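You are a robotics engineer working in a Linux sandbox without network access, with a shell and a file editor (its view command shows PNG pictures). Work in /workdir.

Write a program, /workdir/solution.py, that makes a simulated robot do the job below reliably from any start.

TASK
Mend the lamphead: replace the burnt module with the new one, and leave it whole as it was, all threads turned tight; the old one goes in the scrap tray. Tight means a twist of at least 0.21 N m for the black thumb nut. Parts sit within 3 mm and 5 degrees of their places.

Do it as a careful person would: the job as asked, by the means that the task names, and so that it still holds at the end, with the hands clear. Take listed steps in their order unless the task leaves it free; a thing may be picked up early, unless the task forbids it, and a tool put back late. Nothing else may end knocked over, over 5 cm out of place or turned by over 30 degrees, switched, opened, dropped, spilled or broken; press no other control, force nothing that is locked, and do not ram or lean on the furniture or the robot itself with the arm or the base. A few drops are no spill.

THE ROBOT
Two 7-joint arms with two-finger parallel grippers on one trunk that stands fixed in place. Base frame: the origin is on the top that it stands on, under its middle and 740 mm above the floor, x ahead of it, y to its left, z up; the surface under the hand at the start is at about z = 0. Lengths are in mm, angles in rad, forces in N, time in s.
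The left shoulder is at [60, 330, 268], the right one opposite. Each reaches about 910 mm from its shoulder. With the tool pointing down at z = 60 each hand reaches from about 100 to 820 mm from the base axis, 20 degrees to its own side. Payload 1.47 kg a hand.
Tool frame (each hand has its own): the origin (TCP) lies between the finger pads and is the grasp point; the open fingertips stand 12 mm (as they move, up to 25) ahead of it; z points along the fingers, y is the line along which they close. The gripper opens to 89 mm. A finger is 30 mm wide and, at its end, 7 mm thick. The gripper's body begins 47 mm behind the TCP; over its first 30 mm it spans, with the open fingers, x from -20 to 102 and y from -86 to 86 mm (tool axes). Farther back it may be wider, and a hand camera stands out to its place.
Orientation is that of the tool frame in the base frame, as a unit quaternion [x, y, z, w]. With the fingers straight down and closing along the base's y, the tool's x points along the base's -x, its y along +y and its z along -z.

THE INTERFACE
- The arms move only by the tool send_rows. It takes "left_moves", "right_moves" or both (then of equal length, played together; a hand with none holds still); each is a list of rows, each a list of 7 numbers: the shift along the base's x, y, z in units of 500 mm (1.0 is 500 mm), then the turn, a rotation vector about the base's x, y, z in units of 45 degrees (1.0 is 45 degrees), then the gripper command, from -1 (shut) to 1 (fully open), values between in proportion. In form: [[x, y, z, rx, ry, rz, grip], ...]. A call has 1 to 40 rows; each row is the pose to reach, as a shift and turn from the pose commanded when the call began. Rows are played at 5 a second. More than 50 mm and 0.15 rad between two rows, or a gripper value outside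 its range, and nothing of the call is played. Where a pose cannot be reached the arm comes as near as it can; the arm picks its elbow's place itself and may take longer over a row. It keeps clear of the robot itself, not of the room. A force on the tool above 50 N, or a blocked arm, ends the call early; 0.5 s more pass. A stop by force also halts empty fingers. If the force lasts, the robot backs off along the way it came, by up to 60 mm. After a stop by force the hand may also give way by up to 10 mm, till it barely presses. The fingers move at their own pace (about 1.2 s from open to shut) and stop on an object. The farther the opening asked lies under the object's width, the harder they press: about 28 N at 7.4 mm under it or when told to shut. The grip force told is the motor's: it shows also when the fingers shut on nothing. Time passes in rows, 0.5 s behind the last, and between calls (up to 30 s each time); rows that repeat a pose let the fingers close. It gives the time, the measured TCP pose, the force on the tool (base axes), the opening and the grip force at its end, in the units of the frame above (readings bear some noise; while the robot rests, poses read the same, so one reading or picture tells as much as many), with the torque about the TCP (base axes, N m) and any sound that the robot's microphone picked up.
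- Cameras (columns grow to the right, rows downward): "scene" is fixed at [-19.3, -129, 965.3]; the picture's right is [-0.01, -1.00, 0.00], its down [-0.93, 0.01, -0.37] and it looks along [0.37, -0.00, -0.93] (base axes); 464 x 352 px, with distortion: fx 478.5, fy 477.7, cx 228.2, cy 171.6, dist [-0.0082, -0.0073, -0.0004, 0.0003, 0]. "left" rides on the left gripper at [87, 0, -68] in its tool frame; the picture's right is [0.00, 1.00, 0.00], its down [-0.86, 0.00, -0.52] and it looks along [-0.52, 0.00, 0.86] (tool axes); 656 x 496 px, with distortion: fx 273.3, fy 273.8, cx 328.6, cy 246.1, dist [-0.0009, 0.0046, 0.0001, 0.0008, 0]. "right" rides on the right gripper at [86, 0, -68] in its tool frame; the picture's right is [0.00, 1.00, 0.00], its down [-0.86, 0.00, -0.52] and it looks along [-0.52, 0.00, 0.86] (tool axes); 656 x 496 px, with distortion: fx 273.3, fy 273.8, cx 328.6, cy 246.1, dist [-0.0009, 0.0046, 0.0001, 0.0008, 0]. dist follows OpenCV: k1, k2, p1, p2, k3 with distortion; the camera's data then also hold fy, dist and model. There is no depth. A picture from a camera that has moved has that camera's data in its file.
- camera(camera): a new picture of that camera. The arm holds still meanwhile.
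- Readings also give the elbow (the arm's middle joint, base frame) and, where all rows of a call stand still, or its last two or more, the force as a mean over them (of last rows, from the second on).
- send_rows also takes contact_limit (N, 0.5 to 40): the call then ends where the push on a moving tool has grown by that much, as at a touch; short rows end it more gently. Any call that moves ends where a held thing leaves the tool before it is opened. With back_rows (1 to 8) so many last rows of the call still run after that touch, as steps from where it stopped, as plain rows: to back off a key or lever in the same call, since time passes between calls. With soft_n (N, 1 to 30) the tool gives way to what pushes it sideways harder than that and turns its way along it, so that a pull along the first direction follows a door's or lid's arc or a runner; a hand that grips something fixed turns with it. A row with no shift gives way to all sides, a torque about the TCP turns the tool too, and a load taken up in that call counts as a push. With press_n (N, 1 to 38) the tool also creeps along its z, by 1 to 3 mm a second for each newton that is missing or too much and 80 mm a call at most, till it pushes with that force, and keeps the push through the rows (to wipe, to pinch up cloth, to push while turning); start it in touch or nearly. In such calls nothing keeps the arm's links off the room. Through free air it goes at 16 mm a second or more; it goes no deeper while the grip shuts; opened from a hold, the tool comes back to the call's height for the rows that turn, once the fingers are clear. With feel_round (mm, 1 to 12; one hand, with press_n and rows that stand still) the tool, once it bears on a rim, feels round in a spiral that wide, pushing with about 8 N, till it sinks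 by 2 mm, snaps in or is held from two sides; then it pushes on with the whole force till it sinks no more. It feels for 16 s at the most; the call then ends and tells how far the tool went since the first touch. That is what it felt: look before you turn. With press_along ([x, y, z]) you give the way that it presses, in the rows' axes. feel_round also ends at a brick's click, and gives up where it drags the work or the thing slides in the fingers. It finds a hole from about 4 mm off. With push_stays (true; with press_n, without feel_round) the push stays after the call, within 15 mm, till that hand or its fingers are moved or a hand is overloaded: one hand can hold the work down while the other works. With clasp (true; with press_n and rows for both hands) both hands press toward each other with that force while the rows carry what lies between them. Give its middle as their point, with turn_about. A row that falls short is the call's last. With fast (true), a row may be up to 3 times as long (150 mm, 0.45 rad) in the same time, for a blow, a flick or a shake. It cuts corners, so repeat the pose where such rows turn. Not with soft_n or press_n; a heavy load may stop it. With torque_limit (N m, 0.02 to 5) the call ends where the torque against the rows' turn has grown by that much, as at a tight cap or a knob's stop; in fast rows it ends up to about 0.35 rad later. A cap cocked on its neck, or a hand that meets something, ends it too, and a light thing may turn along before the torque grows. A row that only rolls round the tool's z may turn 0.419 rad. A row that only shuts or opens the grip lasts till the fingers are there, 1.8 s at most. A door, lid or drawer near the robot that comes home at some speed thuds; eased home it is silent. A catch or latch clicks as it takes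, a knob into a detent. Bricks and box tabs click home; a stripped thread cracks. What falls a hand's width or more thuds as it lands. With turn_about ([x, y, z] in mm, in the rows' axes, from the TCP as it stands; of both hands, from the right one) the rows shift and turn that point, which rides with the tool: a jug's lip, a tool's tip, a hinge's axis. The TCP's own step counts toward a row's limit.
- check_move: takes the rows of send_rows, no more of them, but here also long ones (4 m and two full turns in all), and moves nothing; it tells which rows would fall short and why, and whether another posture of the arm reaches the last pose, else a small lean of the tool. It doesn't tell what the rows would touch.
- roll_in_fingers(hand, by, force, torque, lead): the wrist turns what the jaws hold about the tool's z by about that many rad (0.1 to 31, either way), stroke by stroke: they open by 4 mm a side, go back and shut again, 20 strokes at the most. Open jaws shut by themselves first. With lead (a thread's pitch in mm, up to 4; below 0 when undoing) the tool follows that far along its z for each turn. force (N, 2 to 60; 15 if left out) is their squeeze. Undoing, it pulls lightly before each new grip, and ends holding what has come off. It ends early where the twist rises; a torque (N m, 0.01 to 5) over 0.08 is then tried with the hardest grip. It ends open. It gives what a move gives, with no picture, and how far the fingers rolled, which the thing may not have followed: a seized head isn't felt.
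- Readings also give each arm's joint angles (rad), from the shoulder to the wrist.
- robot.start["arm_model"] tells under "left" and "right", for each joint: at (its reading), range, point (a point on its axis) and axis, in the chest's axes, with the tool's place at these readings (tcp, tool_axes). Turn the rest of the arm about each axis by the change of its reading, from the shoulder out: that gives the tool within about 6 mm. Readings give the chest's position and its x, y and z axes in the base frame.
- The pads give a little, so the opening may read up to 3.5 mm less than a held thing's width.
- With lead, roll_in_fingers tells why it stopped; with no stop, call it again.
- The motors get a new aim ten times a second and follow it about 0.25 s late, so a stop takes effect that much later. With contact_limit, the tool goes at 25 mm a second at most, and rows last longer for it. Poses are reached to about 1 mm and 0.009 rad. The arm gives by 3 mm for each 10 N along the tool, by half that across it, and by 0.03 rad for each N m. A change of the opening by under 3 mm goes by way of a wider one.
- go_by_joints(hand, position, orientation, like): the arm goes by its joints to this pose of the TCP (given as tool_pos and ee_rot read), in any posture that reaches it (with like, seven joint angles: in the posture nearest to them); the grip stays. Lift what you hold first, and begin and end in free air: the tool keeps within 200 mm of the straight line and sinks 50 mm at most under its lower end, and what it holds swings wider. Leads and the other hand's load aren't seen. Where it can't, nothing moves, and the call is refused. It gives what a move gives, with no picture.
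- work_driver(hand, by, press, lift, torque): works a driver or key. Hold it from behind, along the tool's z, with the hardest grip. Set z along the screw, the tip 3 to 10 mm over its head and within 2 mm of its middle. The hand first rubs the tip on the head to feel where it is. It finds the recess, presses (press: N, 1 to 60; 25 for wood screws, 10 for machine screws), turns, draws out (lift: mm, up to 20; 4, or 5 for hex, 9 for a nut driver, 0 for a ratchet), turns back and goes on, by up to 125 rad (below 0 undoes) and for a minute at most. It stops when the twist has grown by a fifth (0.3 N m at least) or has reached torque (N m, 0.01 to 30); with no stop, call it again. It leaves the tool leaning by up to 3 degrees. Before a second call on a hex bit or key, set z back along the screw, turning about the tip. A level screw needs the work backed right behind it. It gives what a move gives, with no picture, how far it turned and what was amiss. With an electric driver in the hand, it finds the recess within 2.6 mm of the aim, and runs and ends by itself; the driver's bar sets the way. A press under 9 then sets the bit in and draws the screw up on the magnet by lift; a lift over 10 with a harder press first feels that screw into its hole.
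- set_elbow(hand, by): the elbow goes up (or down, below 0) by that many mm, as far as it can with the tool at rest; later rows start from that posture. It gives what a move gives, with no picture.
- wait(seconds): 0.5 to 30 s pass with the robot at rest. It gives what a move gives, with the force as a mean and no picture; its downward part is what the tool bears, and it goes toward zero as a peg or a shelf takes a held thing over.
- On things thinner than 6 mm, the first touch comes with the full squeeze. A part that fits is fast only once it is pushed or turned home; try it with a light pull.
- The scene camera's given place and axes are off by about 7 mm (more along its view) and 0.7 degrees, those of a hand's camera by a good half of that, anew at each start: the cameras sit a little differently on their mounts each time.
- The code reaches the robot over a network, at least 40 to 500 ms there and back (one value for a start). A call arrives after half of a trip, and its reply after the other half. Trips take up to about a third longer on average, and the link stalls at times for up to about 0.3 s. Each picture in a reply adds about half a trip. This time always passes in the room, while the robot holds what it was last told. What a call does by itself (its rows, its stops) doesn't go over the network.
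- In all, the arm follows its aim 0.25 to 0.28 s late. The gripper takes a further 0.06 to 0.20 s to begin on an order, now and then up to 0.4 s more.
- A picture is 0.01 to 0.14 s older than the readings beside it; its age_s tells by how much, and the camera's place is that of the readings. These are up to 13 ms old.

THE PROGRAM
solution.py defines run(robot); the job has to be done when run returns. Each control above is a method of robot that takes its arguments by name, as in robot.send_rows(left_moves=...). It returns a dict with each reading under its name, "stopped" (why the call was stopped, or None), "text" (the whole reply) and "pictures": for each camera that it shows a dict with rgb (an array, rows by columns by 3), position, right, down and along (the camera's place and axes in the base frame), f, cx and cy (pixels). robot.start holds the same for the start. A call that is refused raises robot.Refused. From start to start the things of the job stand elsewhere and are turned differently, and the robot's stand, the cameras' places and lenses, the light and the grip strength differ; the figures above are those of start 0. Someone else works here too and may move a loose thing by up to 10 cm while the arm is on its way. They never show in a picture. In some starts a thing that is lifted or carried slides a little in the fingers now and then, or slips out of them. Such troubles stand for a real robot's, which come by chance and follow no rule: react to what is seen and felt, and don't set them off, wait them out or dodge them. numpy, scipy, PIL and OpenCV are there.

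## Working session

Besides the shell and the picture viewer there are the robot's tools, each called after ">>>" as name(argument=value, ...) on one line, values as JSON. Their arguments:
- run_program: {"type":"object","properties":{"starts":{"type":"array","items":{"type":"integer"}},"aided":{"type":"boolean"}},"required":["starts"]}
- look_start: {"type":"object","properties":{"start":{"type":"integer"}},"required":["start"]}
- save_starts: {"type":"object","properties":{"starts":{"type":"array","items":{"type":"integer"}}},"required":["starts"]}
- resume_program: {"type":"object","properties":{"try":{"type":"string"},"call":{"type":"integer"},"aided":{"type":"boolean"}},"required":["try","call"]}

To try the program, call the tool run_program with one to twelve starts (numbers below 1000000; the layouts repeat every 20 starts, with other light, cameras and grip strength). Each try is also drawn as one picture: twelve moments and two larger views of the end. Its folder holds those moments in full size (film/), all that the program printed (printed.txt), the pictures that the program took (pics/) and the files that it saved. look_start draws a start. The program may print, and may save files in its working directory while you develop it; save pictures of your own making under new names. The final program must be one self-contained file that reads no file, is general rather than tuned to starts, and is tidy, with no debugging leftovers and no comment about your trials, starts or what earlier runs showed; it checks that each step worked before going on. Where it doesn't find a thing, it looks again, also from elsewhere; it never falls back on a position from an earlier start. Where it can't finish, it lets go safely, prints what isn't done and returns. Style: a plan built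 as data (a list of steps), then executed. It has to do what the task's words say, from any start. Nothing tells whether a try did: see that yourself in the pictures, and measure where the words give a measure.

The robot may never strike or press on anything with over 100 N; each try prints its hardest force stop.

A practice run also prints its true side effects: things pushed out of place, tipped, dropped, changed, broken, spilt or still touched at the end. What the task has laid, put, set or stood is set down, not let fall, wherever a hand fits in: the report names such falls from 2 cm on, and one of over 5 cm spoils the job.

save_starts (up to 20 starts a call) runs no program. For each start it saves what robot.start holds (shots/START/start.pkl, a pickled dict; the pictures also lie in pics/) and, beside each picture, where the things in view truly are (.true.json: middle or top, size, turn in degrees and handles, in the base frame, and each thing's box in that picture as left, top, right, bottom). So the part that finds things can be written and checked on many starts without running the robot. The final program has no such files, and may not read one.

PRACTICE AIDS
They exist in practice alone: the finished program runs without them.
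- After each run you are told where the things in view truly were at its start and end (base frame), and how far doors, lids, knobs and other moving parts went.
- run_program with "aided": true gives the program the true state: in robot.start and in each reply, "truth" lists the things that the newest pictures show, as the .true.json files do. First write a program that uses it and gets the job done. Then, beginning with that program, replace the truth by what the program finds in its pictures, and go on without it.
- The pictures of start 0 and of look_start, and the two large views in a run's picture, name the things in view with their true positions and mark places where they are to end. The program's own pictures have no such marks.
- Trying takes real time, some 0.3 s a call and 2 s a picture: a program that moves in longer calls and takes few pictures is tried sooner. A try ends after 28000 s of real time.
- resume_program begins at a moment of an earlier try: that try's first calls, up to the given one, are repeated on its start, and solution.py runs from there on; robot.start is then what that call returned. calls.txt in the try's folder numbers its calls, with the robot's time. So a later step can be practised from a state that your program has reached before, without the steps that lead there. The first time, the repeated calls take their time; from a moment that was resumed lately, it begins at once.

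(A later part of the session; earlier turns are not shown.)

>>> run_program(starts=[8,1,16,3,10,4,7,9], aided=true)

```text
start 8: the program ran to its end; ended at 1195 s after 489 calls; force stops 0; side effects: none; picture: runs/033_start8/film.png
truly, at the start (base frame, mm): module middle [200.0, -106.0, 51.0], turned -90.0 degrees; module middle [200.0, -150.0, 51.0], turned -90.0 degrees; module middle [296.0, -101.0, 6.0], turned 37.0 degrees; reflector block middle [200.0, -150.0, 64.0], turned -90.0 degrees; lens plate middle [200.0, -150.0, 77.0], turned -90.0 degrees; lamp hood middle [200.0, -150.0, 84.0], turned -90.0 degrees; black thumb nut middle [200.0, -70.0, 99.0], turned -90.0 degrees; black thumb nut middle [200.0, -230.0, 99.0], turned -90.0 degrees; burnt module middle [200.0, -194.0, 51.0], turned -90.0 degrees; scrap top [320.0, 120.0, 4.0], turned -90.0 degrees; lamphead leaflet middle [527.0, -86.0, 133.0], turned -89.0 degrees; scrap tray middle [320.0, 120.0, 15.0], turned -90.0 degrees
truly, at the end (base frame, mm): module middle [200.0, -106.0, 51.0], turned -90.0 degrees; module middle [200.0, -150.0, 51.0], turned -90.0 degrees; module middle [302.0, -100.0, 6.0], turned 36.0 degrees; reflector block middle [200.0, -150.0, 64.0], turned -90.0 degrees; lens plate middle [201.0, -149.0, 77.0], turned -90.0 degrees; lamp hood middle [284.0, -163.0, 14.0], turned -93.0 degrees; black thumb nut middle [400.0, -451.0, 9.0], turned 27.0 degrees; black thumb nut middle [520.0, -400.0, 9.0], turned -61.0 degrees; burnt module middle [200.0, -194.0, 51.0], turned -90.0 degrees; scrap top [320.0, 120.0, 4.0], turned -90.0 degrees; strap clamp middle [279.0, 795.0, 5.0], turned 0.0 degrees
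[608] DROP hood (240.3,-199.0,132.6 y-91.5 l0.0,-0.2)
[612] take the hood off: the hood slipped out of the fingers
[698] DROP reflector (242.8,-178.2,121.0 y-89.4 l-0.2,-0.3)
[701] take the reflector off: the reflector slipped out of the fingers
[849] DROP reflector (253.2,-184.5,76.3 y-89.2 l-0.2,-0.1)
[1146] DROP hood (283.5,-160.3,97.1 y-90.7 l-0.2,-0.1)
[1150] put the hood back: the hood slipped out of the fingers
[1183] put the hood back: neither hand can get at the hood
Not done: put the hood back; look the lamphead over

start 1: the program ran to its end; ended at 738 s after 201 calls; force stops 0; side effects: none; picture: runs/033_start1/film.png
truly, at the start (base frame, mm): module middle [200.0, -6.0, 51.0], turned -90.0 degrees; module middle [200.0, -50.0, 51.0], turned -90.0 degrees; module middle [162.0, -257.0, 6.0], turned 21.0 degrees; reflector block middle [200.0, -50.0, 64.0], turned -90.0 degrees; lens plate middle [200.0, -50.0, 77.0], turned -90.0 degrees; lamp hood middle [200.0, -50.0, 84.0], turned -90.0 degrees; black thumb nut middle [200.0, 30.0, 99.0], turned -90.0 degrees; black thumb nut middle [200.0, -130.0, 99.0], turned -90.0 degrees; burnt module middle [200.0, -94.0, 51.0], turned -90.0 degrees; scrap top [320.0, 220.0, 4.0], turned -90.0 degrees; lamphead leaflet middle [404.0, -137.0, 133.0], turned -86.0 degrees; scrap tray middle [320.0, 220.0, 15.0], turned -90.0 degrees
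truly, at the end (base frame, mm): module middle [200.0, -6.0, 51.0], turned -90.0 degrees; module middle [200.0, -50.0, 51.0], turned -90.0 degrees; module middle [162.0, -257.0, 6.0], turned 21.0 degrees; reflector block middle [199.0, -50.0, 64.0], turned -90.0 degrees; lens plate middle [284.0, -142.0, 7.0], turned -87.0 degrees; lamp hood middle [301.0, -500.0, 6.0], turned 150.0 degrees; black thumb nut middle [219.0, -619.0, 9.0], turned 135.0 degrees; black thumb nut middle [60.0, -619.0, 9.0], turned -53.0 degrees; burnt module middle [200.0, -94.0, 51.0], turned -90.0 degrees; scrap top [320.0, 220.0, 4.0], turned -90.0 degrees
[658] DROP lens plate (199.7,-49.9,107.1 y-90.4 l-0.0,-0.0)
[662] take the lens plate off: the lens plate slipped out of the fingers
[698] DROP lens plate (231.4,-144.2,130.4 y-90.3 l-0.1,-0.4)
[725] take the lens plate off: neither hand can get at the lens plate
Not done: take the lens plate off; take the reflector off; put the reflector back; put the lens plate back; put the hood back; look the lamphead over

start 16: the program ran to its end; ended at 999 s after 357 calls; force stops 0; side effects: none; picture: runs/033_start16/film.png
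truly, at the start (base frame, mm): module middle [250.0, 44.0, 51.0], turned -90.0 degrees; module middle [250.0, 0.0, 51.0], turned -90.0 degrees; module middle [297.0, -300.0, 6.0], turned -17.0 degrees; reflector block middle [250.0, 0.0, 64.0], turned -90.0 degrees; lens plate middle [250.0, 0.0, 77.0], turned -90.0 degrees; lamp hood middle [250.0, 0.0, 84.0], turned -90.0 degrees; black thumb nut middle [250.0, 80.0, 99.0], turned -90.0 degrees; black thumb nut middle [250.0, -80.0, 99.0], turned -90.0 degrees; burnt module middle [250.0, -44.0, 51.0], turned -90.0 degrees; scrap top [370.0, 270.0, 4.0], turned -90.0 degrees; lamphead leaflet middle [581.0, -20.0, 133.0], turned -87.0 degrees; scrap tray middle [370.0, 270.0, 15.0], turned -90.0 degrees
truly, at the end (base frame, mm): module middle [250.0, 44.0, 51.0], turned -90.0 degrees; module middle [250.0, 0.0, 51.0], turned -90.0 degrees; module middle [297.0, -300.0, 6.0], turned -17.0 degrees; reflector block middle [250.0, 1.0, 64.0], turned -90.0 degrees; lens plate middle [250.0, 1.0, 77.0], turned -90.0 degrees; lamp hood middle [250.0, 0.0, 85.0], turned -90.0 degrees; black thumb nut middle [403.0, -157.0, 9.0], turned -172.0 degrees; black thumb nut middle [403.0, -319.0, 9.0], turned 15.0 degrees; burnt module middle [250.0, -44.0, 51.0], turned -90.0 degrees; scrap top [370.0, 270.0, 4.0], turned -90.0 degrees; lamphead leaflet middle [581.0, -20.0, 133.0], turned -87.0 degrees; scrap tray middle [370.0, 270.0, 15.0], turned -90.0 degrees
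[686] DROP reflector (282.5,-65.3,130.6 y-107.5 l0.0,-0.2)
[690] take the reflector off: the reflector slipped out of the fingers
Done: the lamphead is mended, both nuts are tight and the burnt module is in the scrap tray.

start 3: the program ran to its end; ended at 1003 s after 374 calls; force stops 0; side effects: none; picture: runs/033_start3/film.png
truly, at the start (base frame, mm): module middle [300.0, 94.0, 51.0], turned -90.0 degrees; module middle [300.0, 50.0, 51.0], turned -90.0 degrees; module middle [240.0, -145.0, 6.0], turned 31.0 degrees; reflector block middle [300.0, 50.0, 64.0], turned -90.0 degrees; lens plate middle [300.0, 50.0, 77.0], turned -90.0 degrees; lamp hood middle [300.0, 50.0, 84.0], turned -90.0 degrees; black thumb nut middle [300.0, 130.0, 99.0], turned -90.0 degrees; black thumb nut middle [300.0, -30.0, 99.0], turned -90.0 degrees; burnt module middle [300.0, 6.0, 51.0], turned -90.0 degrees; scrap top [403.0, 12.0, 4.0], turned 96.0 degrees; lamphead leaflet middle [579.0, 64.0, 133.0], turned -90.0 degrees; scrap tray middle [403.0, 12.0, 15.0], turned 96.0 degrees
truly, at the end (base frame, mm): module middle [300.0, 94.0, 51.0], turned -90.0 degrees; module middle [300.0, 50.0, 51.0], turned -90.0 degrees; module middle [240.0, -145.0, 6.0], turned 31.0 degrees; reflector block middle [300.0, 50.0, 64.0], turned -90.0 degrees; lens plate middle [301.0, 50.0, 72.0], turned -90.0 degrees; lamp hood middle [301.0, 50.0, 85.0], turned -90.0 degrees; black thumb nut middle [362.0, 420.0, 9.0], turned 135.0 degrees; black thumb nut middle [361.0, 260.0, 9.0], turned -64.0 degrees; burnt module middle [300.0, 6.0, 51.0], turned -90.0 degrees; scrap top [408.0, 10.0, 4.0], turned 99.0 degrees; scrap tray middle [408.0, 10.0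, 15.0], turned 99.0 degrees; lamphead leaflet middle [579.0, 64.0, 133.0], turned -90.0 degrees
[604] DROP hood (318.9,68.9,122.7 y-90.2 l-0.1,0.1)
[607] take the hood off: the hood slipped out of the fingers
[702] DROP lens plate (338.4,155.2,128.5 y-85.8 l-0.0,0.0)
[705] take the lens plate off: the lens plate slipped out of the fingers
Done: the lamphead is mended, both nuts are tight and the burnt module is in the scrap tray.

start 10: the program ran to its end; ended at 1449 s after 539 calls; force stops 0; side effects: none; picture: runs/033_start10/film.png
truly, at the start (base frame, mm): module middle [250.0, -56.0, 51.0], turned -90.0 degrees; module middle [250.0, -100.0, 51.0], turned -90.0 degrees; module middle [359.0, -190.0, 6.0], turned -83.0 degrees; reflector block middle [250.0, -100.0, 64.0], turned -90.0 degrees; lens plate middle [250.0, -100.0, 77.0], turned -90.0 degrees; lamp hood middle [250.0, -100.0, 84.0], turned -90.0 degrees; black thumb nut middle [250.0, -20.0, 99.0], turned -90.0 degrees; black thumb nut middle [250.0, -180.0, 99.0], turned -90.0 degrees; burnt module middle [250.0, -144.0, 51.0], turned -90.0 degrees; scrap top [370.0, 170.0, 4.0], turned -90.0 degrees; lamphead leaflet middle [563.0, -26.0, 133.0], turned -84.0 degrees; scrap tray middle [370.0, 170.0, 15.0], turned -90.0 degrees
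truly, at the end (base frame, mm): module middle [250.0, -56.0, 51.0], turned -90.0 degrees; module middle [250.0, -100.0, 51.0], turned -90.0 degrees; module middle [398.0, -208.0, 6.0], turned -123.0 degrees; reflector block middle [251.0, -100.0, 64.0], turned -90.0 degrees; lens plate middle [250.0, -100.0, 77.0], turned -90.0 degrees; lamp hood middle [250.0, -100.0, 85.0], turned -90.0 degrees; black thumb nut middle [367.0, -461.0, 9.0], turned -170.0 degrees; black thumb nut middle [365.0, -300.0, 9.0], turned 45.0 degrees; burnt module middle [250.0, -144.0, 51.0], turned -90.0 degrees; scrap top [370.0, 170.0, 4.0], turned -90.0 degrees; lamphead leaflet middle [563.0, -26.0, 133.0], turned -84.0 degrees; scrap tray middle [370.0, 170.0, 15.0], turned -90.0 degrees; strap clamp middle [329.0, 845.0, 5.0], turned 0.0 degrees
[661] DROP lens plate (252.4,-99.0,112.1 y-90.2 l0.0,0.0)
[665] take the lens plate off: the lens plate slipped out of the fingers
[925] take the lens plate off: the fingers shut to 14 mm, not on the lens plate
[982] DROP reflector (250.0,-100.7,98.0 y-90.4 l0.0,-0.2)
[986] take the reflector off: the reflector slipped out of the fingers
[1023] DROP reflector (291.3,-140.8,121.2 y-91.5 l0.1,-0.2)
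[1231] DROP lens plate (372.2,-132.7,35.9 y-91.4 l0.0,0.0)
[1235] put the lens plate back: the lens plate slipped out of the fingers
Done: the lamphead is mended, both nuts are tight and the burnt module is in the scrap tray.

start 4: the program ran to its end; ended at 1222 s after 421 calls; force stops 0; side effects: none; picture: runs/033_start4/film.png
truly, at the start (base frame, mm): module middle [300.0, -156.0, 51.0], turned -90.0 degrees; module middle [300.0, -200.0, 51.0], turned -90.0 degrees; module middle [191.0, -178.0, 6.0], turned 131.0 degrees; reflector block middle [300.0, -200.0, 64.0], turned -90.0 degrees; lens plate middle [300.0, -200.0, 77.0], turned -90.0 degrees; lamp hood middle [300.0, -200.0, 84.0], turned -90.0 degrees; black thumb nut middle [300.0, -120.0, 99.0], turned -90.0 degrees; black thumb nut middle [300.0, -280.0, 99.0], turned -90.0 degrees; burnt module middle [300.0, -244.0, 51.0], turned -90.0 degrees; scrap top [420.0, 70.0, 4.0], turned -90.0 degrees; scrap tray middle [420.0, 70.0, 15.0], turned -90.0 degrees; lamphead leaflet middle [580.0, -278.0, 133.0], turned -105.0 degrees
truly, at the end (base frame, mm): module middle [300.0, -156.0, 51.0], turned -90.0 degrees; module middle [300.0, -200.0, 51.0], turned -89.0 degrees; module middle [189.0, -178.0, 6.0], turned 131.0 degrees; reflector block middle [237.0, -258.0, 11.0], turned -91.0 degrees; lens plate middle [181.0, -600.0, 7.0], turned -90.0 degrees; lamp hood middle [394.0, -287.0, 6.0], turned -90.0 degrees; black thumb nut middle [320.0, -560.0, 9.0], turned 15.0 degrees; black thumb nut middle [320.0, -399.0, 9.0], turned 75.0 degrees; burnt module middle [300.0, -244.0, 51.0], turned -90.0 degrees; scrap top [420.0, 70.0, 4.0], turned -90.0 degrees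; strap clamp middle [379.0, 745.0, 5.0], turned 0.0 degrees; brass thumb nut middle [280.0, 790.0, 9.0], turned -90.0 degrees; strap clamp middle [379.0, 800.0, 5.0], turned 0.0 degrees
[640] DROP hood (369.3,-287.8,105.8 y-90.0 l0.2,-0.2)
[645] take the hood off: the hood slipped out of the fingers
[744] DROP reflector (301.0,-199.6,112.4 y-90.3 l0.2,-0.0)
[749] take the reflector off: the reflector slipped out of the fingers
[794] DROP reflector (286.7,-274.1,130.7 y-122.1 l-0.0,0.1)
[911] take the reflector off: neither hand can get at the reflector
Not done: take the reflector off; put the reflector back; put the lens plate back; put the hood back; look the lamphead over

start 7: the program ran to its end; ended at 1003 s after 338 calls; force stops 0; side effects: none; picture: runs/033_start7/film.png
truly, at the start (base frame, mm): module middle [200.0, -6.0, 51.0], turned -90.0 degrees; module middle [200.0, -50.0, 51.0], turned -90.0 degrees; module middle [260.0, -264.0, 6.0], turned -67.0 degrees; reflector block middle [200.0, -50.0, 64.0], turned -90.0 degrees; lens plate middle [200.0, -50.0, 77.0], turned -90.0 degrees; lamp hood middle [200.0, -50.0, 84.0], turned -90.0 degrees; black thumb nut middle [200.0, 30.0, 99.0], turned -90.0 degrees; black thumb nut middle [200.0, -130.0, 99.0], turned -90.0 degrees; burnt module middle [200.0, -94.0, 51.0], turned -90.0 degrees; scrap top [320.0, 220.0, 4.0], turned -90.0 degrees; lamphead leaflet middle [499.0, -95.0, 133.0], turned -77.0 degrees; scrap tray middle [320.0, 220.0, 15.0], turned -90.0 degrees
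truly, at the end (base frame, mm): module middle [200.0, -6.0, 51.0], turned -90.0 degrees; module middle [200.0, -50.0, 51.0], turned -90.0 degrees; module middle [260.0, -264.0, 6.0], turned -67.0 degrees; reflector block middle [201.0, -49.0, 64.0], turned -90.0 degrees; lens plate middle [200.0, -49.0, 77.0], turned -90.0 degrees; lamp hood middle [200.0, -50.0, 85.0], turned -90.0 degrees; black thumb nut middle [360.0, -421.0, 9.0], turned -165.0 degrees; black thumb nut middle [361.0, -260.0, 9.0], turned 161.0 degrees; burnt module middle [200.0, -94.0, 51.0], turned -90.0 degrees; scrap top [320.0, 220.0, 4.0], turned -90.0 degrees; lamphead leaflet middle [499.0, -95.0, 133.0], turned -77.0 degrees; scrap tray middle [320.0, 220.0, 15.0], turned -90.0 degrees
[658] DROP lens plate (199.3,-50.1,105.6 y-90.2 l0.0,0.0)
[661] take the lens plate off: the lens plate slipped out of the fingers
Done: the lamphead is mended, both nuts are tight and the burnt module is in the scrap tray.

start 9: the program ran to its end; ended at 739 s after 175 calls; force stops 0; side effects: none; picture: runs/033_start9/film.png
truly, at the start (base frame, mm): module middle [300.0, -156.0, 51.0], turned -90.0 degrees; module middle [300.0, -200.0, 51.0], turned -90.0 degrees; module middle [149.0, -214.0, 6.0], turned -124.0 degrees; reflector block middle [300.0, -200.0, 64.0], turned -90.0 degrees; lens plate middle [300.0, -200.0, 77.0], turned -90.0 degrees; lamp hood middle [300.0, -200.0, 84.0], turned -90.0 degrees; black thumb nut middle [300.0, -120.0, 99.0], turned -90.0 degrees; black thumb nut middle [300.0, -280.0, 99.0], turned -90.0 degrees; burnt module middle [300.0, -244.0, 51.0], turned -90.0 degrees; scrap top [420.0, 70.0, 4.0], turned -90.0 degrees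; lamphead leaflet middle [556.0, -304.0, 133.0], turned -86.0 degrees; scrap tray middle [420.0, 70.0, 15.0], turned -90.0 degrees
truly, at the end (base frame, mm): module middle [300.0, -156.0, 51.0], turned -90.0 degrees; module middle [300.0, -200.0, 51.0], turned -90.0 degrees; module middle [149.0, -214.0, 6.0], turned -124.0 degrees; reflector block middle [300.0, -200.0, 64.0], turned -90.0 degrees; lens plate middle [417.0, -239.0, 7.0], turned -88.0 degrees; lamp hood middle [221.0, -580.0, 6.0], turned -90.0 degrees; black thumb nut middle [360.0, -561.0, 9.0], turned 15.0 degrees; black thumb nut middle [361.0, -400.0, 9.0], turned 75.0 degrees; burnt module middle [300.0, -244.0, 51.0], turned -90.0 degrees; scrap top [420.0, 70.0, 4.0], turned -90.0 degrees; strap clamp middle [379.0, 745.0, 5.0], turned 0.0 degrees; brass thumb nut middle [280.0, 790.0, 9.0], turned -90.0 degrees; strap clamp middle [379.0, 800.0, 5.0], turned 0.0 degrees
[686] DROP lens plate (315.3,-230.5,121.7 y-91.8 l-0.0,0.2)
[691] take the lens plate off: the lens plate slipped out of the fingers
[722] take the lens plate off: neither hand can get at the lens plate
Not done: take the lens plate off; take the reflector off; put the reflector back; put the lens plate back; put the hood back; look the lamphead over
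```

```bash
cd /workdir; ls; cp -r src dev/src_033; wc -l src/*; cat dev/build.sh; ls runs | tail -20
```

```text
__pycache__
dev
final.py
pics
runs
shots
solution.py
src
start0
  200 src/a_geometry.py
  302 src/b_vision.py
  208 src/c_arm.py
  245 src/d_bench.py
  721 src/e_job.py
 1676 total
#!/bin/bash
cd /workdir
cat src/a_geometry.py src/b_vision.py src/c_arm.py src/d_bench.py src/e_job.py > final.py
if [ "$1" = final ]; then cp final.py solution.py; else cat final.py dev/debug.py $1 > solution.py; fi
python3 -m py_compile solution.py && wc -l solution.py
029_start6
030_start1
030_start10
030_start13
030_start16
030_start2
030_start3
030_start5
030_start6
030_start8
031_start16
032_start16
033_start1
033_start10
033_start16
033_start3
033_start4
033_start7
033_start8
033_start9
```

```bash
cd /workdir; cat src/a_geometry.py src/c_arm.py
```

```text
"""Mend the lamphead: open it, swap the burnt module for the new one and close it again.

Lengths are in mm, angles in rad. Poses are 4x4 matrices in the base frame. A thing's frame lies in
the middle of its underside, x along its length. A hand's frame lies at the TCP, with z pointing
back along the fingers, y along the line on which they close and x away from the hand's camera.
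"""
from dataclasses import dataclass, field, replace
from itertools import cycle, product

import cv2
import numpy as np
from numpy import pi as PI
from numpy.linalg import inv, norm
from scipy import ndimage
from scipy.optimize import least_squares
from scipy.spatial.transform import Rotation


class Trouble(Exception):
    """A step did not go as it should; it may be tried again."""


# ---------------------------------------------------------------- geometry

def wrap(angle, period=2 * PI):
    return (angle + period / 2) % period - period / 2


def twist(vector):
    """The pose made of a shift and a rotation vector."""
    pose = np.eye(4)
    pose[:3, 3] = vector[:3]
    pose[:3, :3] = Rotation.from_rotvec(vector[3:6]).as_matrix()
    return pose


def pitched(angle):
    return twist([0, 0, 0, 0, angle, 0])


def frame(x=0.0, y=0.0, z=0.0, yaw=0.0):
    return twist([x, y, z, 0, 0, yaw])


def yaw_of(pose):
    return np.arctan2(pose[1, 0] - pose[0, 1], pose[0, 0] + pose[1, 1])


def upright(pose, z):
    """The level pose with this one's place and heading, at the height z."""
    return frame(pose[0, 3], pose[1, 3], z, yaw_of(pose))


def raised(pose, height):
    return frame(z=height) @ pose


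def gap(start, goal):
    """Shift and rotation vector, in base axes, from one pose to another."""
    turn = Rotation.from_matrix(goal[:3, :3] @ start[:3, :3].T).as_rotvec()
    return np.r_[goal[:3, 3] - start[:3, 3], turn]


def lean_of(pose):
    """The rotation vector that is left of a pose when its heading is taken out."""
    return gap(np.eye(4), frame(yaw=-yaw_of(pose)) @ pose)[3:]


def shifted(pose, step):
    """The pose after a step as gap() gives it."""
    moved = twist(step)
    moved[:3, :3] = moved[:3, :3] @ pose[:3, :3]
    moved[:3, 3] += pose[:3, 3]
    return moved


def apart(one, other):
    return norm(one[:2, 3] - other[:2, 3])


def carry(pose, points):
    return points @ pose[:3, :3].T + pose[:3, 3]


def lattice(xs, ys, z):
    """Points of a level grid, indexed by x and y."""
    x, y = np.meshgrid(xs, ys, indexing="ij")
    return np.stack([x, y, np.full(x.shape, float(z))], -1)


def cast(eye, points, z):
    """Where the lines of sight from an eye through the points are at the height z."""
    return eye + (points - eye) * (z - eye[2]) / (points[..., 2:] - eye[2])


def slab(back, front, half_width, z):
    """Points that cover a level rectangle, at most 12 mm apart."""
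    xs = np.linspace(back, front, int((front - back) / 12) + 2)
    ys = np.linspace(-half_width, half_width, int(half_width / 6) + 2)
    return lattice(xs, ys, z).reshape(-1, 3)


# ---------------------------------------------------------------- the things

@dataclass(frozen=True)
class Shape:
    length: float
    width: float
    height: float
    tone: str = ""            # the colour measure that sets it off from its surroundings
    symmetry: float = PI      # turn after which it looks the same; 0 for a round thing
    walls: bool = True        # whether its sides share that colour
    grip: float = 0.0         # height of the TCP over its underside when it is picked up
    holes: tuple = ()         # cut-outs: place along its length and shape
    core: str = ""            # a second colour that its middle must show
    mark: object = None       # the shape of a feature in its middle that shows better than its outline
    held_mark: object = None  # one that does so only between the fingers
    slope: float = np.inf     # how steeply it rises from its front edge
    tilt: float = 0.0         # how far a toppled thing's top has tipped, toward x

    @property
    def is_plate(self):
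        return self.length > 3 * self.width

    def depth(self, x, y):
        """How far points lie outside its outline (below 0: inside)."""
        if not self.symmetry:
            return np.hypot(x, y) - self.width / 2
        return np.maximum(abs(x) - self.length / 2, abs(y) - self.width / 2)

    def solid(self, x, y):
        return np.all([self.depth(x, y) < 0] + [hole.depth(x - place, y) > 0 for place, hole in self.holes], 0)

    def outline(self):
        """Points on the edge of its top and their outward normals."""
        if not self.symmetry:
            normals = np.array([(np.cos(a), np.sin(a), 0) for a in np.arange(32) * PI / 16])
            return normals * self.width / 2 + (0, 0, self.height), normals
        x, y, z = self.length / 2, self.width / 2, self.height
        along = np.linspace(2 - x, x - 2, max(18, int(x / 1.5)))
        across = np.linspace(1.5 - y, y - 1.5, int(y / 0.85))
        pairs = [[(a, s * y, z), (0, s, 0)] for a in along for s in (-1, 1)]
        pairs += [[(s * x, a, z), (s, 0, 0)] for a in across for s in (-1, 1)]
        return np.array(pairs).transpose(1, 0, 2)

    def turns(self):
        """The turns about its upright axis that leave it as it is, the smallest first."""
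        step = self.symmetry or PI / 6
        return sorted(wrap(np.arange(0, 2 * PI - 0.01, step)), key=abs)


def disc(diameter, height=0, tone="", **more):
    return Shape(diameter, diameter, height, tone, symmetry=0, **more)


STUDS = (-80.0, 80.0)         # places along the lamphead
NESTS = (-44.0, 0.0, 44.0)
STUD_TOP = 104.0
NUT_LOOSE = 97.0              # a nut's underside at the end of the thread
NUT_FREE = 102.0              # and when it has been drawn off
NEST_FLOOR = 45.0
NEST_RIM = 49.0
TRAY_FLOOR = 4.0
THREAD_PITCH = 1.25
UNDERCUT = 10.0               # how much deeper a plate is gripped where there is room under it
TIGHT = 0.3                   # N m at the wrist, safely over the 0.21 asked for

NUT = disc(30, 18, "dark", grip=27.5, mark=disc(9.6, 18, "hollow", walls=False))
NUT_RIMS = ((29, 5.8), (29, -5.8), (16, -12))       # diameters, and heights over the middle of its head
FALLEN_NUTS = (Shape(30, 30, 29, "dark", grip=29.0, tilt=0.73),
               Shape(18, 30, 30, "dark", grip=31.0, tilt=PI / 2),
               disc(30, 12, "dark", grip=27.5, tilt=PI))
HOOD = Shape(192, 56, 11, "purple", grip=22.5, holes=((0, Shape(124, 34, 0)),))
LENS = Shape(184, 50, 9, "glass", grip=23.3)
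REFLECTOR = Shape(184, 44, 12, "metal", walls=False, grip=24.2, holes=tuple((x, disc(29)) for x in NESTS))
MODULE = Shape(32, 32, 12, "white", symmetry=PI / 2, walls=False, grip=28.0, core="yellow",
               held_mark=Shape(19.5, 19.5, 12.6, "diodes", walls=False))
BURNT = replace(MODULE, tone="scorched", core="dark", held_mark=None)
ON_EDGE = Shape(12, 32, 32, "odd", grip=34.0, tilt=PI / 2)
FACE_DOWN = Shape(32, 32, 12, "copper", symmetry=PI / 2, grip=26.5, tilt=PI)
SCRAPPED = Shape(32, 32, 12, "not red", symmetry=PI / 2)
TRAY = Shape(130, 100, 30, "red")
LEAFLET = Shape(424, 196, 270, slope=2.0)
WALL = Shape(1000, 3000, 900)
LAMP_BODY = [(0, Shape(244, 84, 12)), (0, Shape(214, 56, 58))] + [(x, disc(10, STUD_TOP)) for x in STUDS]
ROBOT_BODY = [((60, 330), 63), ((60, -330), 63), ((0, 0), 75)]      # middles and radii of its columns


@dataclass(eq=False)
class Thing:
    name: str
    shape: Shape
    seat: tuple = None        # where it belongs: place along the lamphead and height
    place: str = "lamp"       # "lamp", "hand", "table", "tray" or "lost"
    pose: np.ndarray = None   # where it was last known to be
    guises: tuple = ()        # the shapes that it can show, the upright one first

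    def __post_init__(self):
        self.guises = (self.shape, *self.guises)


# ---------------------------------------------------------------- moving

USUAL_POSTURE = [0.0, -0.4, 0.0, 1.5, 0.0, 1.5, 0.0]


def gripper_points(opening):
    """Points on the underside of the gripper, its camera and the wrist, in the hand's frame."""
    inner, tip = opening / 2, fingertip(opening)
    profile = ((0, -tip), (8, -tip), (15, 0), (28, 18), (35, 33))
    fingers = [(x, side * (inner + y), z) for x in (-15, 0, 15) for side in (-1, 1) for y, z in profile]
    return np.r_[fingers, slab(-20, 20, inner + 42, 47), slab(-104, -20, 25, 47),
                 slab(-110, 45, 75, 77), slab(-80, 80, 80, 170)]


class Arm:
    def __init__(self, robot, name):
        self.robot, self.name, self.reply = robot, name, robot.start
        self.side = 1 if name == "left" else -1
        self.shoulder = frame(60, 330 * self.side)
        self.parking = frame(330, 600 * self.side, 380, -self.side * PI / 2)
        self.camera = Camera(inv(self.pose) @ camera_pose(robot.start["pictures"][name]))
        self.grip = 1.0
        self.load = None      # the thing that it holds
        self.hold = None      # and that thing's pose in the hand
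        self.misses = []      # goals of which it fell short

    def read(self, key):
        return np.array(self.reply[f"{self.name}_{key}"], float)

    @property
    def pose(self):
        pose = frame(*self.read("tool_pos"))
        pose[:3, :3] = Rotation.from_quat(self.read("ee_rot")).as_matrix() * (-1, 1, -1)
        return pose

    @property
    def opening(self):
        return float(self.read("opening"))

    @property
    def elbow_sags(self):
        return self.read("elbow")[2] < 470

    @property
    def is_twisted(self):
        return abs(self.read("joint angles")[2]) > 1.7

    def look(self):
        return View(self.camera, self.robot.camera(camera=self.name)["pictures"][self.name], self.pose, self.opening)

    def bearing(self, pose):
        x, y = (pose - self.shoulder)[:2, 3]
        return np.arctan2(y, x)

    def winding(self, pose):
        """How far the wrist is wound at a pose: 0 with the camera away from the shoulder."""
        return wrap(self.bearing(pose) - yaw_of(pose) + PI)

    def wound(self, pose, winding):
        """The upright hand at this place with the wrist wound so far."""
        return frame(*pose[:3, 3], self.bearing(pose) + PI - winding)

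    def turn_to(self, goal):
        """The turn about the upright that leads to the goal without passing the wrist's end."""
        here, joint = self.pose, -self.side * self.read("joint angles")[6]
        winding = joint + wrap(self.winding(here) - joint)
        return wrap(self.bearing(goal) - self.bearing(here)) + winding - self.winding(goal)

    def handy(self, poses):
        """Those of the poses that the wrist allows, the handiest first."""
        poses = [pose for pose in poses if abs(self.winding(pose)) < 2.75 and apart(pose, self.shoulder) < 780]
        return sorted(poses, key=lambda pose: abs(self.winding(pose)) + 0.3 * abs(self.turn_to(pose)))

    def rows(self, start, poses):
        rows, turn = [], np.zeros(3)
        for pose in poses:
            shift, short = np.split(gap(start, pose), 2)
            long = short * (1 - 2 * PI / (norm(short) + 1e-9))
            turn = long if norm(long - turn) < norm(short - turn) and norm(turn) > 1 else short
            rows.append([*(shift / 500).tolist(), *(turn / (PI / 4)).tolist(), self.grip])
        return {f"{self.name}_moves": rows}

    def has_missed(self, pose):
        """Whether the arm has fallen short before with its wrist about here."""
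        return any(apart(pose @ frame(z=100), miss @ frame(z=100)) < 10 for miss in self.misses)

    def can_follow(self, poses):
        try:
            return "fall short" not in self.robot.check_move(**self.rows(self.pose, poses))["text"]
        except self.robot.Refused:
            return False

    def move(self, *waypoints, step=30.0, **limits):
        """Go through the waypoints; gives why the move was stopped, if it was."""
        poses = [self.pose]
        for goal in waypoints:
            start, way = poses[-1], gap(poses[-1], goal)
            count = int(max(norm(way[:3]) / step, norm(way[3:]) / 0.14)) + 1
            poses += [shifted(start, way * (i + 1) / count) for i in range(count)]
        poses.append(poses[-1])
        for first in range(0, len(poses) - 1, 21):
            self.reply = self.robot.send_rows(**self.rows(poses[first], poses[first + 1:first + 22]), **limits)
            self.check_load()
            if self.reply["stopped"]:
                return self.reply["stopped"]
            miss = gap(self.pose, poses[first:first + 22][-1])
            if norm(miss[:3]) > 10 or norm(miss[3:]) > 0.1:
                self.misses.append(poses[-1])
                raise Trouble(f"the {self.name} hand fell short of its goal")
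        return None

    def go(self, *waypoints, **manner):
        """A move through free air."""
        stopped = self.move(*waypoints, **manner)
        if stopped:
            raise Trouble(f"the {self.name} hand was stopped: {stopped}")

    def go_by_joints(self, goal):
        """Swing to a pose in free air, back into the usual posture."""
        turn = Rotation.from_matrix(goal[:3, :3] * (-1, 1, -1))
        self.reply = self.robot.go_by_joints(hand=self.name, position=goal[:3, 3].tolist(), orientation=turn.as_quat().tolist(),
                                             like=USUAL_POSTURE)

    def settle(self, goal, tolerance=0.35):
        """Go to a pose close by, and correct until the readings agree with it."""
        for gain in (1.0, 0.8, 0.8, 0.7, 0.7, 0.6):
            miss = gap(self.pose, goal)
            if norm(miss * (1, 1, 0.4, 30, 60, 90)) < tolerance * 1.4:
                return
            self.go(shifted(self.pose, miss * gain), step=12)

    def feel_to(self, goal, limit, step=4.0):
        """Move slowly toward a pose; tells whether a touch ended the move."""
        return bool(self.move(goal, step=step, contact_limit=limit))

    def lower(self, goal, limit):
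        """The same for a way down onto something hard, with the last stretch slower still."""
        if self.pose[2, 3] > goal[2, 3] + 13 and self.feel_to(raised(goal, 11), limit, step=3):
            return True
        return self.feel_to(goal, limit, step=1.5)

    def slide(self, goal):
        """Go to a pose with the fingertips pressed lightly on what is under them."""
        start, count = self.pose, int(apart(self.pose, goal) / 6) + 1
        poses = [start] * 4 + [shifted(start, gap(start, goal) * (i + 1) / count) for i in range(count)]
        self.reply = self.robot.send_rows(**self.rows(start, poses), press_n=6)

    def lift(self, height):
        """Draw the hand straight up, easing past whatever rubs."""
        top = self.pose[2, 3] + height
        for _ in range(4):
            if not self.feel_to(raised(self.pose, top - self.pose[2, 3]), 14, step=5):
                return
        raise Trouble(f"the {self.name} hand is caught and cannot rise")

    def spread(self, opening):
        """Ask for an opening; the fingers follow during the next move."""
        self.grip = float(np.clip(opening / 44.5 - 1, -1, 1))

    def set_fingers(self, opening):
        self.spread(opening)
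        self.reply = self.robot.send_rows(**self.rows(self.pose, [self.pose] * 3))

    def pinch(self, thing):
        """Shut the fingers and make sure that what is between them is as wide as the thing."""
        self.set_fingers(0)
        if abs(self.opening - thing.shape.width + 0.5) > 3:
            found, thing.place = self.opening, "lost"
            self.set_fingers(thing.shape.width + 16)
            raise Trouble(f"the fingers shut to {found:.0f} mm, not on the {thing.name}")

    def close_on(self, thing):
        self.pinch(thing)
        self.take_up(thing)

    def take_up(self, thing):
        """Note that the thing is held; the pads have centred it and turned it square to them."""
        hold = inv(self.pose) @ thing.pose
        square = wrap(yaw_of(hold), thing.shape.symmetry) if thing.shape.symmetry else 0
        self.hold = frame(yaw=-square) @ hold
        self.hold[1, 3] = 0
        self.load, thing.place = thing, "hand"

    def release(self, place):
        thing, self.load, self.misses = self.load, None, []
        thing.place, thing.pose = place, self.pose @ self.hold
        self.set_fingers(thing.shape.width + 14)

    def check_load(self):
        thing = self.load
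        if thing:
            thing.pose = self.pose @ self.hold
            if self.opening < thing.shape.width - 5:
                self.load, thing.place = None, "lost"
                raise Trouble(f"the {thing.name} slipped out of the fingers")

    def roll(self, by, torque):
        """Turn a nut along its thread; gives how far the fingers rolled and why they stopped."""
        self.reply = self.robot.roll_in_fingers(hand=self.name, by=by, force=15, torque=torque,
                                                lead=float(np.copysign(THREAD_PITCH, by)))
        self.spread(self.opening if self.opening > NUT.width + 4 else 0)
        return abs(self.reply.get("fingers rolled", 0)), self.reply["stopped"] or ""

    def raise_elbow(self):
        self.reply = self.robot.set_elbow(hand=self.name, by=300)
        self.check_load()
```

```bash
cd /workdir; cat src/d_bench.py
```

```text
# ---------------------------------------------------------------- the bench

CELL = 5.0
GROUND = lattice(np.arange(0, 800, CELL), np.arange(-800, 800, CELL), 0)
HOVER = 42.0                  # height over a grasp from which the hand takes its last look
REST = Shape(190, 80, 0)      # the room kept for a plate that lies across the two nuts
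FOLDED = 220.0                # a low hand nearer to its shoulder than this folds the elbow to its end
LOW = 36.0                    # height at which things are carried over the bare table


def read_map(cells, points):
    """What a map over GROUND says at these points."""
    places = np.moveaxis((points - GROUND[0, 0])[..., :2] / CELL, -1, 0)
    return ndimage.map_coordinates(cells.astype(float), places, order=1)


def off_robot(points):
    """How far points lie from the robot's columns."""
    return np.min([norm(points[..., :2] - middle, axis=-1) - radius for middle, radius in ROBOT_BODY], 0)


def footprint(shape):
    return slab(-shape.length / 2, shape.length / 2, shape.width / 2, 0)


class Bench:
    """What is known of the table and of all that stands on it."""

    def __init__(self):
        self.things = {thing.name: thing for thing in (
            Thing("first nut", NUT, (STUDS[0], 90.0), guises=FALLEN_NUTS),
            Thing("second nut", NUT, (STUDS[1], 90.0), guises=FALLEN_NUTS),
            Thing("hood", HOOD, (0.0, 79.0)),
            Thing("lens plate", LENS, (0.0, 70.0)),
            Thing("reflector", REFLECTOR, (0.0, 58.0)),
            Thing("burnt module", BURNT, guises=(ON_EDGE, FACE_DOWN)),
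            Thing("new module", MODULE, place="table", guises=(ON_EDGE, FACE_DOWN)),
            Thing("scrap tray", TRAY, place="table"))}
        self.nuts = [self.things["first nut"], self.things["second nut"]]
        self.lamp = None
        self.rest = None      # where the nuts are laid, as far apart as on the lamphead
        self.fixtures = []    # poses and shapes of the wall and the leaflet
        self.bare = np.ones(GROUND.shape[:2], bool)      # where there is table, with nothing unknown on it

    def seat(self, thing):
        return self.lamp @ frame(thing.seat[0], 0, thing.seat[1])

    def rest_for(self, nut):
        return self.rest @ frame(nut.seat[0])

    def is_at_rest(self, nut):
        return nut.shape is NUT and apart(nut.pose, self.rest_for(nut)) < 8

    def set_lamp(self, hood):
        self.lamp = upright(hood, 0)
        for thing in self.things.values():
            if thing.seat and thing.place == "lamp":
                thing.pose = self.seat(thing)

    def bodies(self, skip):
        yield from self.fixtures
        if self.lamp is not None:
            yield from ((self.lamp @ frame(x), shape) for x, shape in LAMP_BODY)
        for thing in self.things.values():
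            if thing.pose is not None and thing.place not in ("hand", "lost") and thing not in skip:
                yield thing.pose, thing.shape

    def heights(self, points, margin, skip=()):
        """The height of what stands within the margin of each point."""
        top = np.zeros(points.shape[:-1])
        for pose, shape in self.bodies(skip):
            x, y, _ = np.moveaxis(carry(inv(upright(pose, 0)), points), -1, 0)
            height = np.minimum(shape.height, shape.slope * np.maximum(y + shape.width / 2 + margin, 0.01))
            height += pose[2, 3] + pose[2, 0] * x + pose[2, 1] * y
            top = np.maximum(top, np.where(shape.depth(x, y) < margin, height, 0))
        return top

    def screen(self, skip):
        """A test for points that lie off the table, under other things, or behind them as seen from an eye."""
        def screened(eye, points):
            hidden = (self.heights(points, 4, skip) > max(points[0, 0, 2] - 12, 0)) | (read_map(self.bare, points) < 0.5)
            for z in (25, 40, 55, 75, 100, 150, 220):
                if points[0, 0, 2] < z < eye[2]:
                    between = cast(eye, points, z)
                    hidden |= (self.heights(between, 3, skip) > z) | (off_robot(between) < 5)
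            return hidden
        return screened

    def stands_out(self, thing, views, pose):
        """Whether a plate at this pose shows its colour wherever only the bare table lies behind it."""
        shape, values = thing.shape, []
        points = slab(6 - shape.length / 2, shape.length / 2 - 6, shape.width / 2 - 5, shape.height)
        points = carry(pose, points[shape.solid(*points.T[:2])])
        for view in views:
            eye, (value, seen) = view.pose[:3, 3], overhead(view, shape.tone, points)
            values += list(value[seen & ~self.screen([thing])(eye, cast(eye, points, 0)[None])[0]])
        return len(values) > len(points) / 2 and np.mean(values) > 0.5

    def is_clear(self, hand, opening, skip):
        """Whether the gripper keeps off everything at this pose."""
        points = carry(hand, gripper_points(opening))
        tops = self.heights(points, 4, skip)
        return np.all(points[:, 2] > np.where(tops > 0, tops + 2.5, 0))

    def tippings(self, arm, thing, pose):
        """Leaned grasps that can tip a toppled thing toward upright, with the shape and pose that it then counts as having."""
        lying, tip = thing.shape, min(thing.shape.tilt, PI / 2)
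        turned = next(shape for shape in thing.guises if np.isclose(shape.tilt, lying.tilt - tip))
        for heading in lying.turns() if turned.tilt else (0,):
            middle = pose @ frame(z=lying.height / 2, yaw=heading)
            for turn, lean, after in ((0, tip * 2 / 3, tip / 3), (PI, -tip / 3, tip * 2 / 3)):
                up, up_after = (max(17 * np.sin(abs(angle)) - shape.height / 2, -7)
                                for angle, shape in ((lean, lying), (after, turned)))
                ahead = (up_after - up * np.cos(tip)) / np.sin(tip)
                grasp = middle @ frame(ahead, 0, up, turn) @ pitched(lean) @ frame(z=fingertip(lying.width))
                if arm.handy([grasp]) and not arm.has_missed(grasp) and self.is_clear(grasp, lying.width + 22, [thing]):
                    yield grasp, turned, middle @ pitched(tip) @ frame(z=-turned.height / 2)

    def drags(self, arm, thing, opening):
        """Poses of the hand on top of a hemmed-in thing, and where to drag it so that it can be grasped: the best first."""
        shape, rated = thing.shape, []
        lying = upright(thing.pose, 0)
        height = (thing.pose @ frame(z=shape.height))[2, 3] + fingertip(opening)
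        hands = [lying @ frame(z=height, yaw=turn + PI / 2) @ frame(aside) for turn in shape.turns() for aside in (-10, 10)]
        hands = [hand for hand in arm.handy(hands) if self.is_clear(hand, opening, [thing]) and not arm.has_missed(hand)][:4]
        outline = carry(lying, footprint(shape))
        for distance, bearing in product((50, 90, 140, 200), np.arange(16) * PI / 8):
            way = [frame(step * np.cos(bearing), step * np.sin(bearing), 0) for step in np.arange(0, distance + 1, 10)]
            swept = np.array([carry(shift, outline) for shift in way])
            rubs = ((self.heights(swept, 2, [thing, *self.nuts]) > 0) | (read_map(self.bare, swept) < 0.5)).sum(1)
            grasps = [way[-1] @ lying @ frame(z=shape.grip, yaw=turn) for turn in shape.turns()]
            if rubs[-1] or rubs.max() > rubs[0] or off_robot(swept[-1]).min() < 20:
                continue
            if any(self.is_clear(grasp, shape.width + 40, [thing]) for grasp in arm.handy(grasps)):
                rated += [(distance + rubs.sum(), hand, way[-1]) for hand in hands
                          if all(self.is_clear(shift @ hand, opening, [thing]) for shift in way)]
        return [(hand, shift) for _, hand, shift in sorted(rated, key=lambda rating: rating[0])]

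    def routes(self, arm, goal, start=None):
        """Ways to the goal, or to a place over it, that pass over everything: (effort, waypoints), the least first.

        The effort is the length of the way, counted many times over where it has to be high.
        """
        here, turn = (arm.pose, arm.turn_to(goal)) if start is None else (start, arm.turn_to(goal) - arm.turn_to(start))
        terrain = np.maximum(self.heights(GROUND, 14) + 18, LOW)
        load = carry(arm.hold, footprint(arm.load.shape)) if arm.load else np.zeros((0, 3))
        body = np.r_[load, gripper_points(arm.opening if arm.load else max(arm.opening, 44.5 * (arm.grip + 1)))]

        def route(bow, lead):
            count = int(np.clip(max((apart(here, goal) + 2 * norm(bow)) / 22, abs(turn) / 0.11), 1, 34))
            shares = np.linspace(0, 1, count + 1)
            bulge = np.sin(PI * shares)
            places = here[:2, 3] + np.outer(shares, (goal - here)[:2, 3]) + np.outer(bulge, bow)
            yaws = yaw_of(here) + turn * (shares + lead * bulge)
            leans = np.outer(1 - shares, lean_of(here)) + np.outer(shares, lean_of(goal))
            poses = [frame(*place, 0, yaw) @ twist([0, 0, 0, *lean]) for place, yaw, lean in zip(places, yaws, leans)]
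            points = np.array([carry(pose, body) for pose in poses])
            needs = (np.maximum(read_map(terrain, points), LOW) - points[..., 2]).max(1)
            folded = np.sqrt(np.maximum(FOLDED ** 2 - ((places - arm.shoulder[:2, 3]) ** 2).sum(1), 0))
            needs[1:-1] = np.maximum(needs, folded + 20)[1:-1]
            line = np.linspace(here[2, 3], goal[2, 3], count + 1)
            zs = np.maximum(ndimage.maximum_filter1d(needs, 3), line.min() if arm.load else line)
            zs[0], zs[-1] = max(zs[0], line[0]), max(zs[-1], line[-1])
            zs = np.minimum(np.maximum.accumulate(zs), np.maximum.accumulate(zs[::-1])[::-1])
            if zs.max() > max(400, line.max()) or np.any(off_robot(points[1:, :len(load)]) < 10):
                return np.inf, []
            effort = (norm(np.diff(places, axis=0), axis=1) + 30 * abs(np.diff(yaws))) @ (zs * needs)[1:] / 60 ** 2
            return effort, [raised(pose, z) for pose, z in zip(poses, zs)] + [raised(poses[-1], max(needs[-1], line[-1]))]

        bows = [(0, 0), (70, 0), (150, 0)] + [(-70, 0), (0, 90), (0, -90)] * bool(arm.load)
        found = [min((route(bow, lead) for lead in (0, 0.3, -0.3)), key=lambda way: way[0]) for bow in bows]
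        return sorted((way for way in found if way[1]), key=lambda way: way[0])

    def places(self, thing, arm, taker, heading, count=14):
        """Free places for a thing, with the hand turned so far from it, and what speaks against each: the best first."""
        shape = thing.shape
        free = self.bare & (self.heights(GROUND, 4) == 0)
        if self.rest is not None:
            free &= REST.depth(*np.moveaxis(carry(inv(self.rest), GROUND), -1, 0)[:2]) > 0
        room = ndimage.distance_transform_edt(np.pad(free, 1))[1:-1, 1:-1] * CELL
        room = np.minimum(room, off_robot(GROUND) - 30)
        middles = GROUND[::4, ::4].reshape(-1, 3)
        cost = np.zeros(len(middles))
        for user in {arm, taker}:
            cost += 4 * np.maximum(abs(norm(middles - user.shoulder[:3, 3], axis=1) - 410) - 120, 0)
            cost += 4 * np.maximum(300 - norm(middles - user.shoulder[:3, 3] * (1, -1, 1), axis=1), 0)
        bearings = np.arctan2(*(middles - arm.shoulder[:3, 3]).T[1::-1])
        home = self.rest if shape.is_plate and self.rest is not None else thing.pose
        cost += norm(middles[:, :2] - home[:2, 3], axis=1) / 2
        if home is self.rest:
            folded = norm(GROUND - arm.shoulder[:3, 3], axis=-1) < FOLDED
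            terrain = np.maximum(self.heights(GROUND, 45, [thing, *self.nuts]), 100 * folded)
            ways = middles + np.linspace(0, 1, 24)[:, None, None] * (home[:3, 3] - middles)
            cost += 35 * np.sqrt(read_map(terrain, ways).max(0))
        choices = []
        for yaw in np.arange(12) * PI / 6:
            spine = carry(frame(yaw=yaw), lattice(np.linspace(-0.5, 0.5, 7) * (shape.length - shape.width), [0], 0))
            around = read_map(room, middles + spine).min(0) - shape.width / 2
            winding = abs(wrap(bearings - yaw - heading + PI))
            total = cost - 5 * np.minimum(around, 60) + 15 * winding + 30 * abs(wrap(yaw - yaw_of(home), shape.symmetry or 2 * PI))
            choices += [(total[i], i, yaw) for i in np.flatnonzero((around > 32) & (winding < 2.2))]
        offered = []
        for total, i, yaw in sorted(choices):
            pose = frame(*middles[i], yaw)
            if all(apart(pose, other) > 45 for _, other in offered):
                if self.is_clear(pose @ frame(z=shape.grip, yaw=heading), shape.width + 30, [thing]):
                    offered.append((total, pose))
            if len(offered) == count:
                break
        return offered

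    def over_rest(self, arm):
        """Poses of the hand that lay its plate across the two nuts, the nearest first."""
        thing = arm.load
        hands = arm.handy([self.rest @ frame(z=NUT.height, yaw=turn) @ inv(arm.hold) for turn in thing.shape.turns()])
        hands = [hand for hand in hands if self.is_clear(raised(hand, -UNDERCUT), thing.shape.width + 14, [thing])]
        return sorted(hands, key=lambda hand: abs(arm.turn_to(hand)))

    def spots(self, arm, taker):
        """Poses of the hand that set its load down where the taker can get at it again, the best first.

        From the table a plate is held by the fingertips only, so its way on to the rest counts most.
        """
        thing, rated = arm.load, []
        rests = self.over_rest(arm) if thing.shape.is_plate and arm is taker else []
        for cost, place in self.places(thing, arm, taker, -yaw_of(arm.hold)):
            if thing.shape.tilt and not any(self.tippings(taker, thing, place)):
                cost += 1000
            hands = [place @ frame(yaw=turn) @ inv(arm.hold) for turn in thing.shape.turns()[:1 + thing.shape.is_plate]]
            for hand in arm.handy(hands):
                ways = self.routes(arm, raised(hand, 20))
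                if ways and self.is_clear(raised(hand, UNDERCUT + 3), thing.shape.width + 14, [thing]):
                    effort = ways[0][0]
                    if rests:
                        rest = min(rests, key=lambda rest: abs(arm.turn_to(rest) - arm.turn_to(hand)))
                        onward = self.routes(arm, raised(rest, 20), raised(hand, 12))
                        effort = effort / 4 + (1.5 * onward[0][0] if onward else 5000)
                    rated.append((cost + effort, hand))
        return [hand for _, hand in sorted(rated, key=lambda rating: rating[0])]

    def block(self, pose, shape):
        """Keep this part of the table out of use."""
        self.fixtures.append((upright(pose, 0), shape))
```

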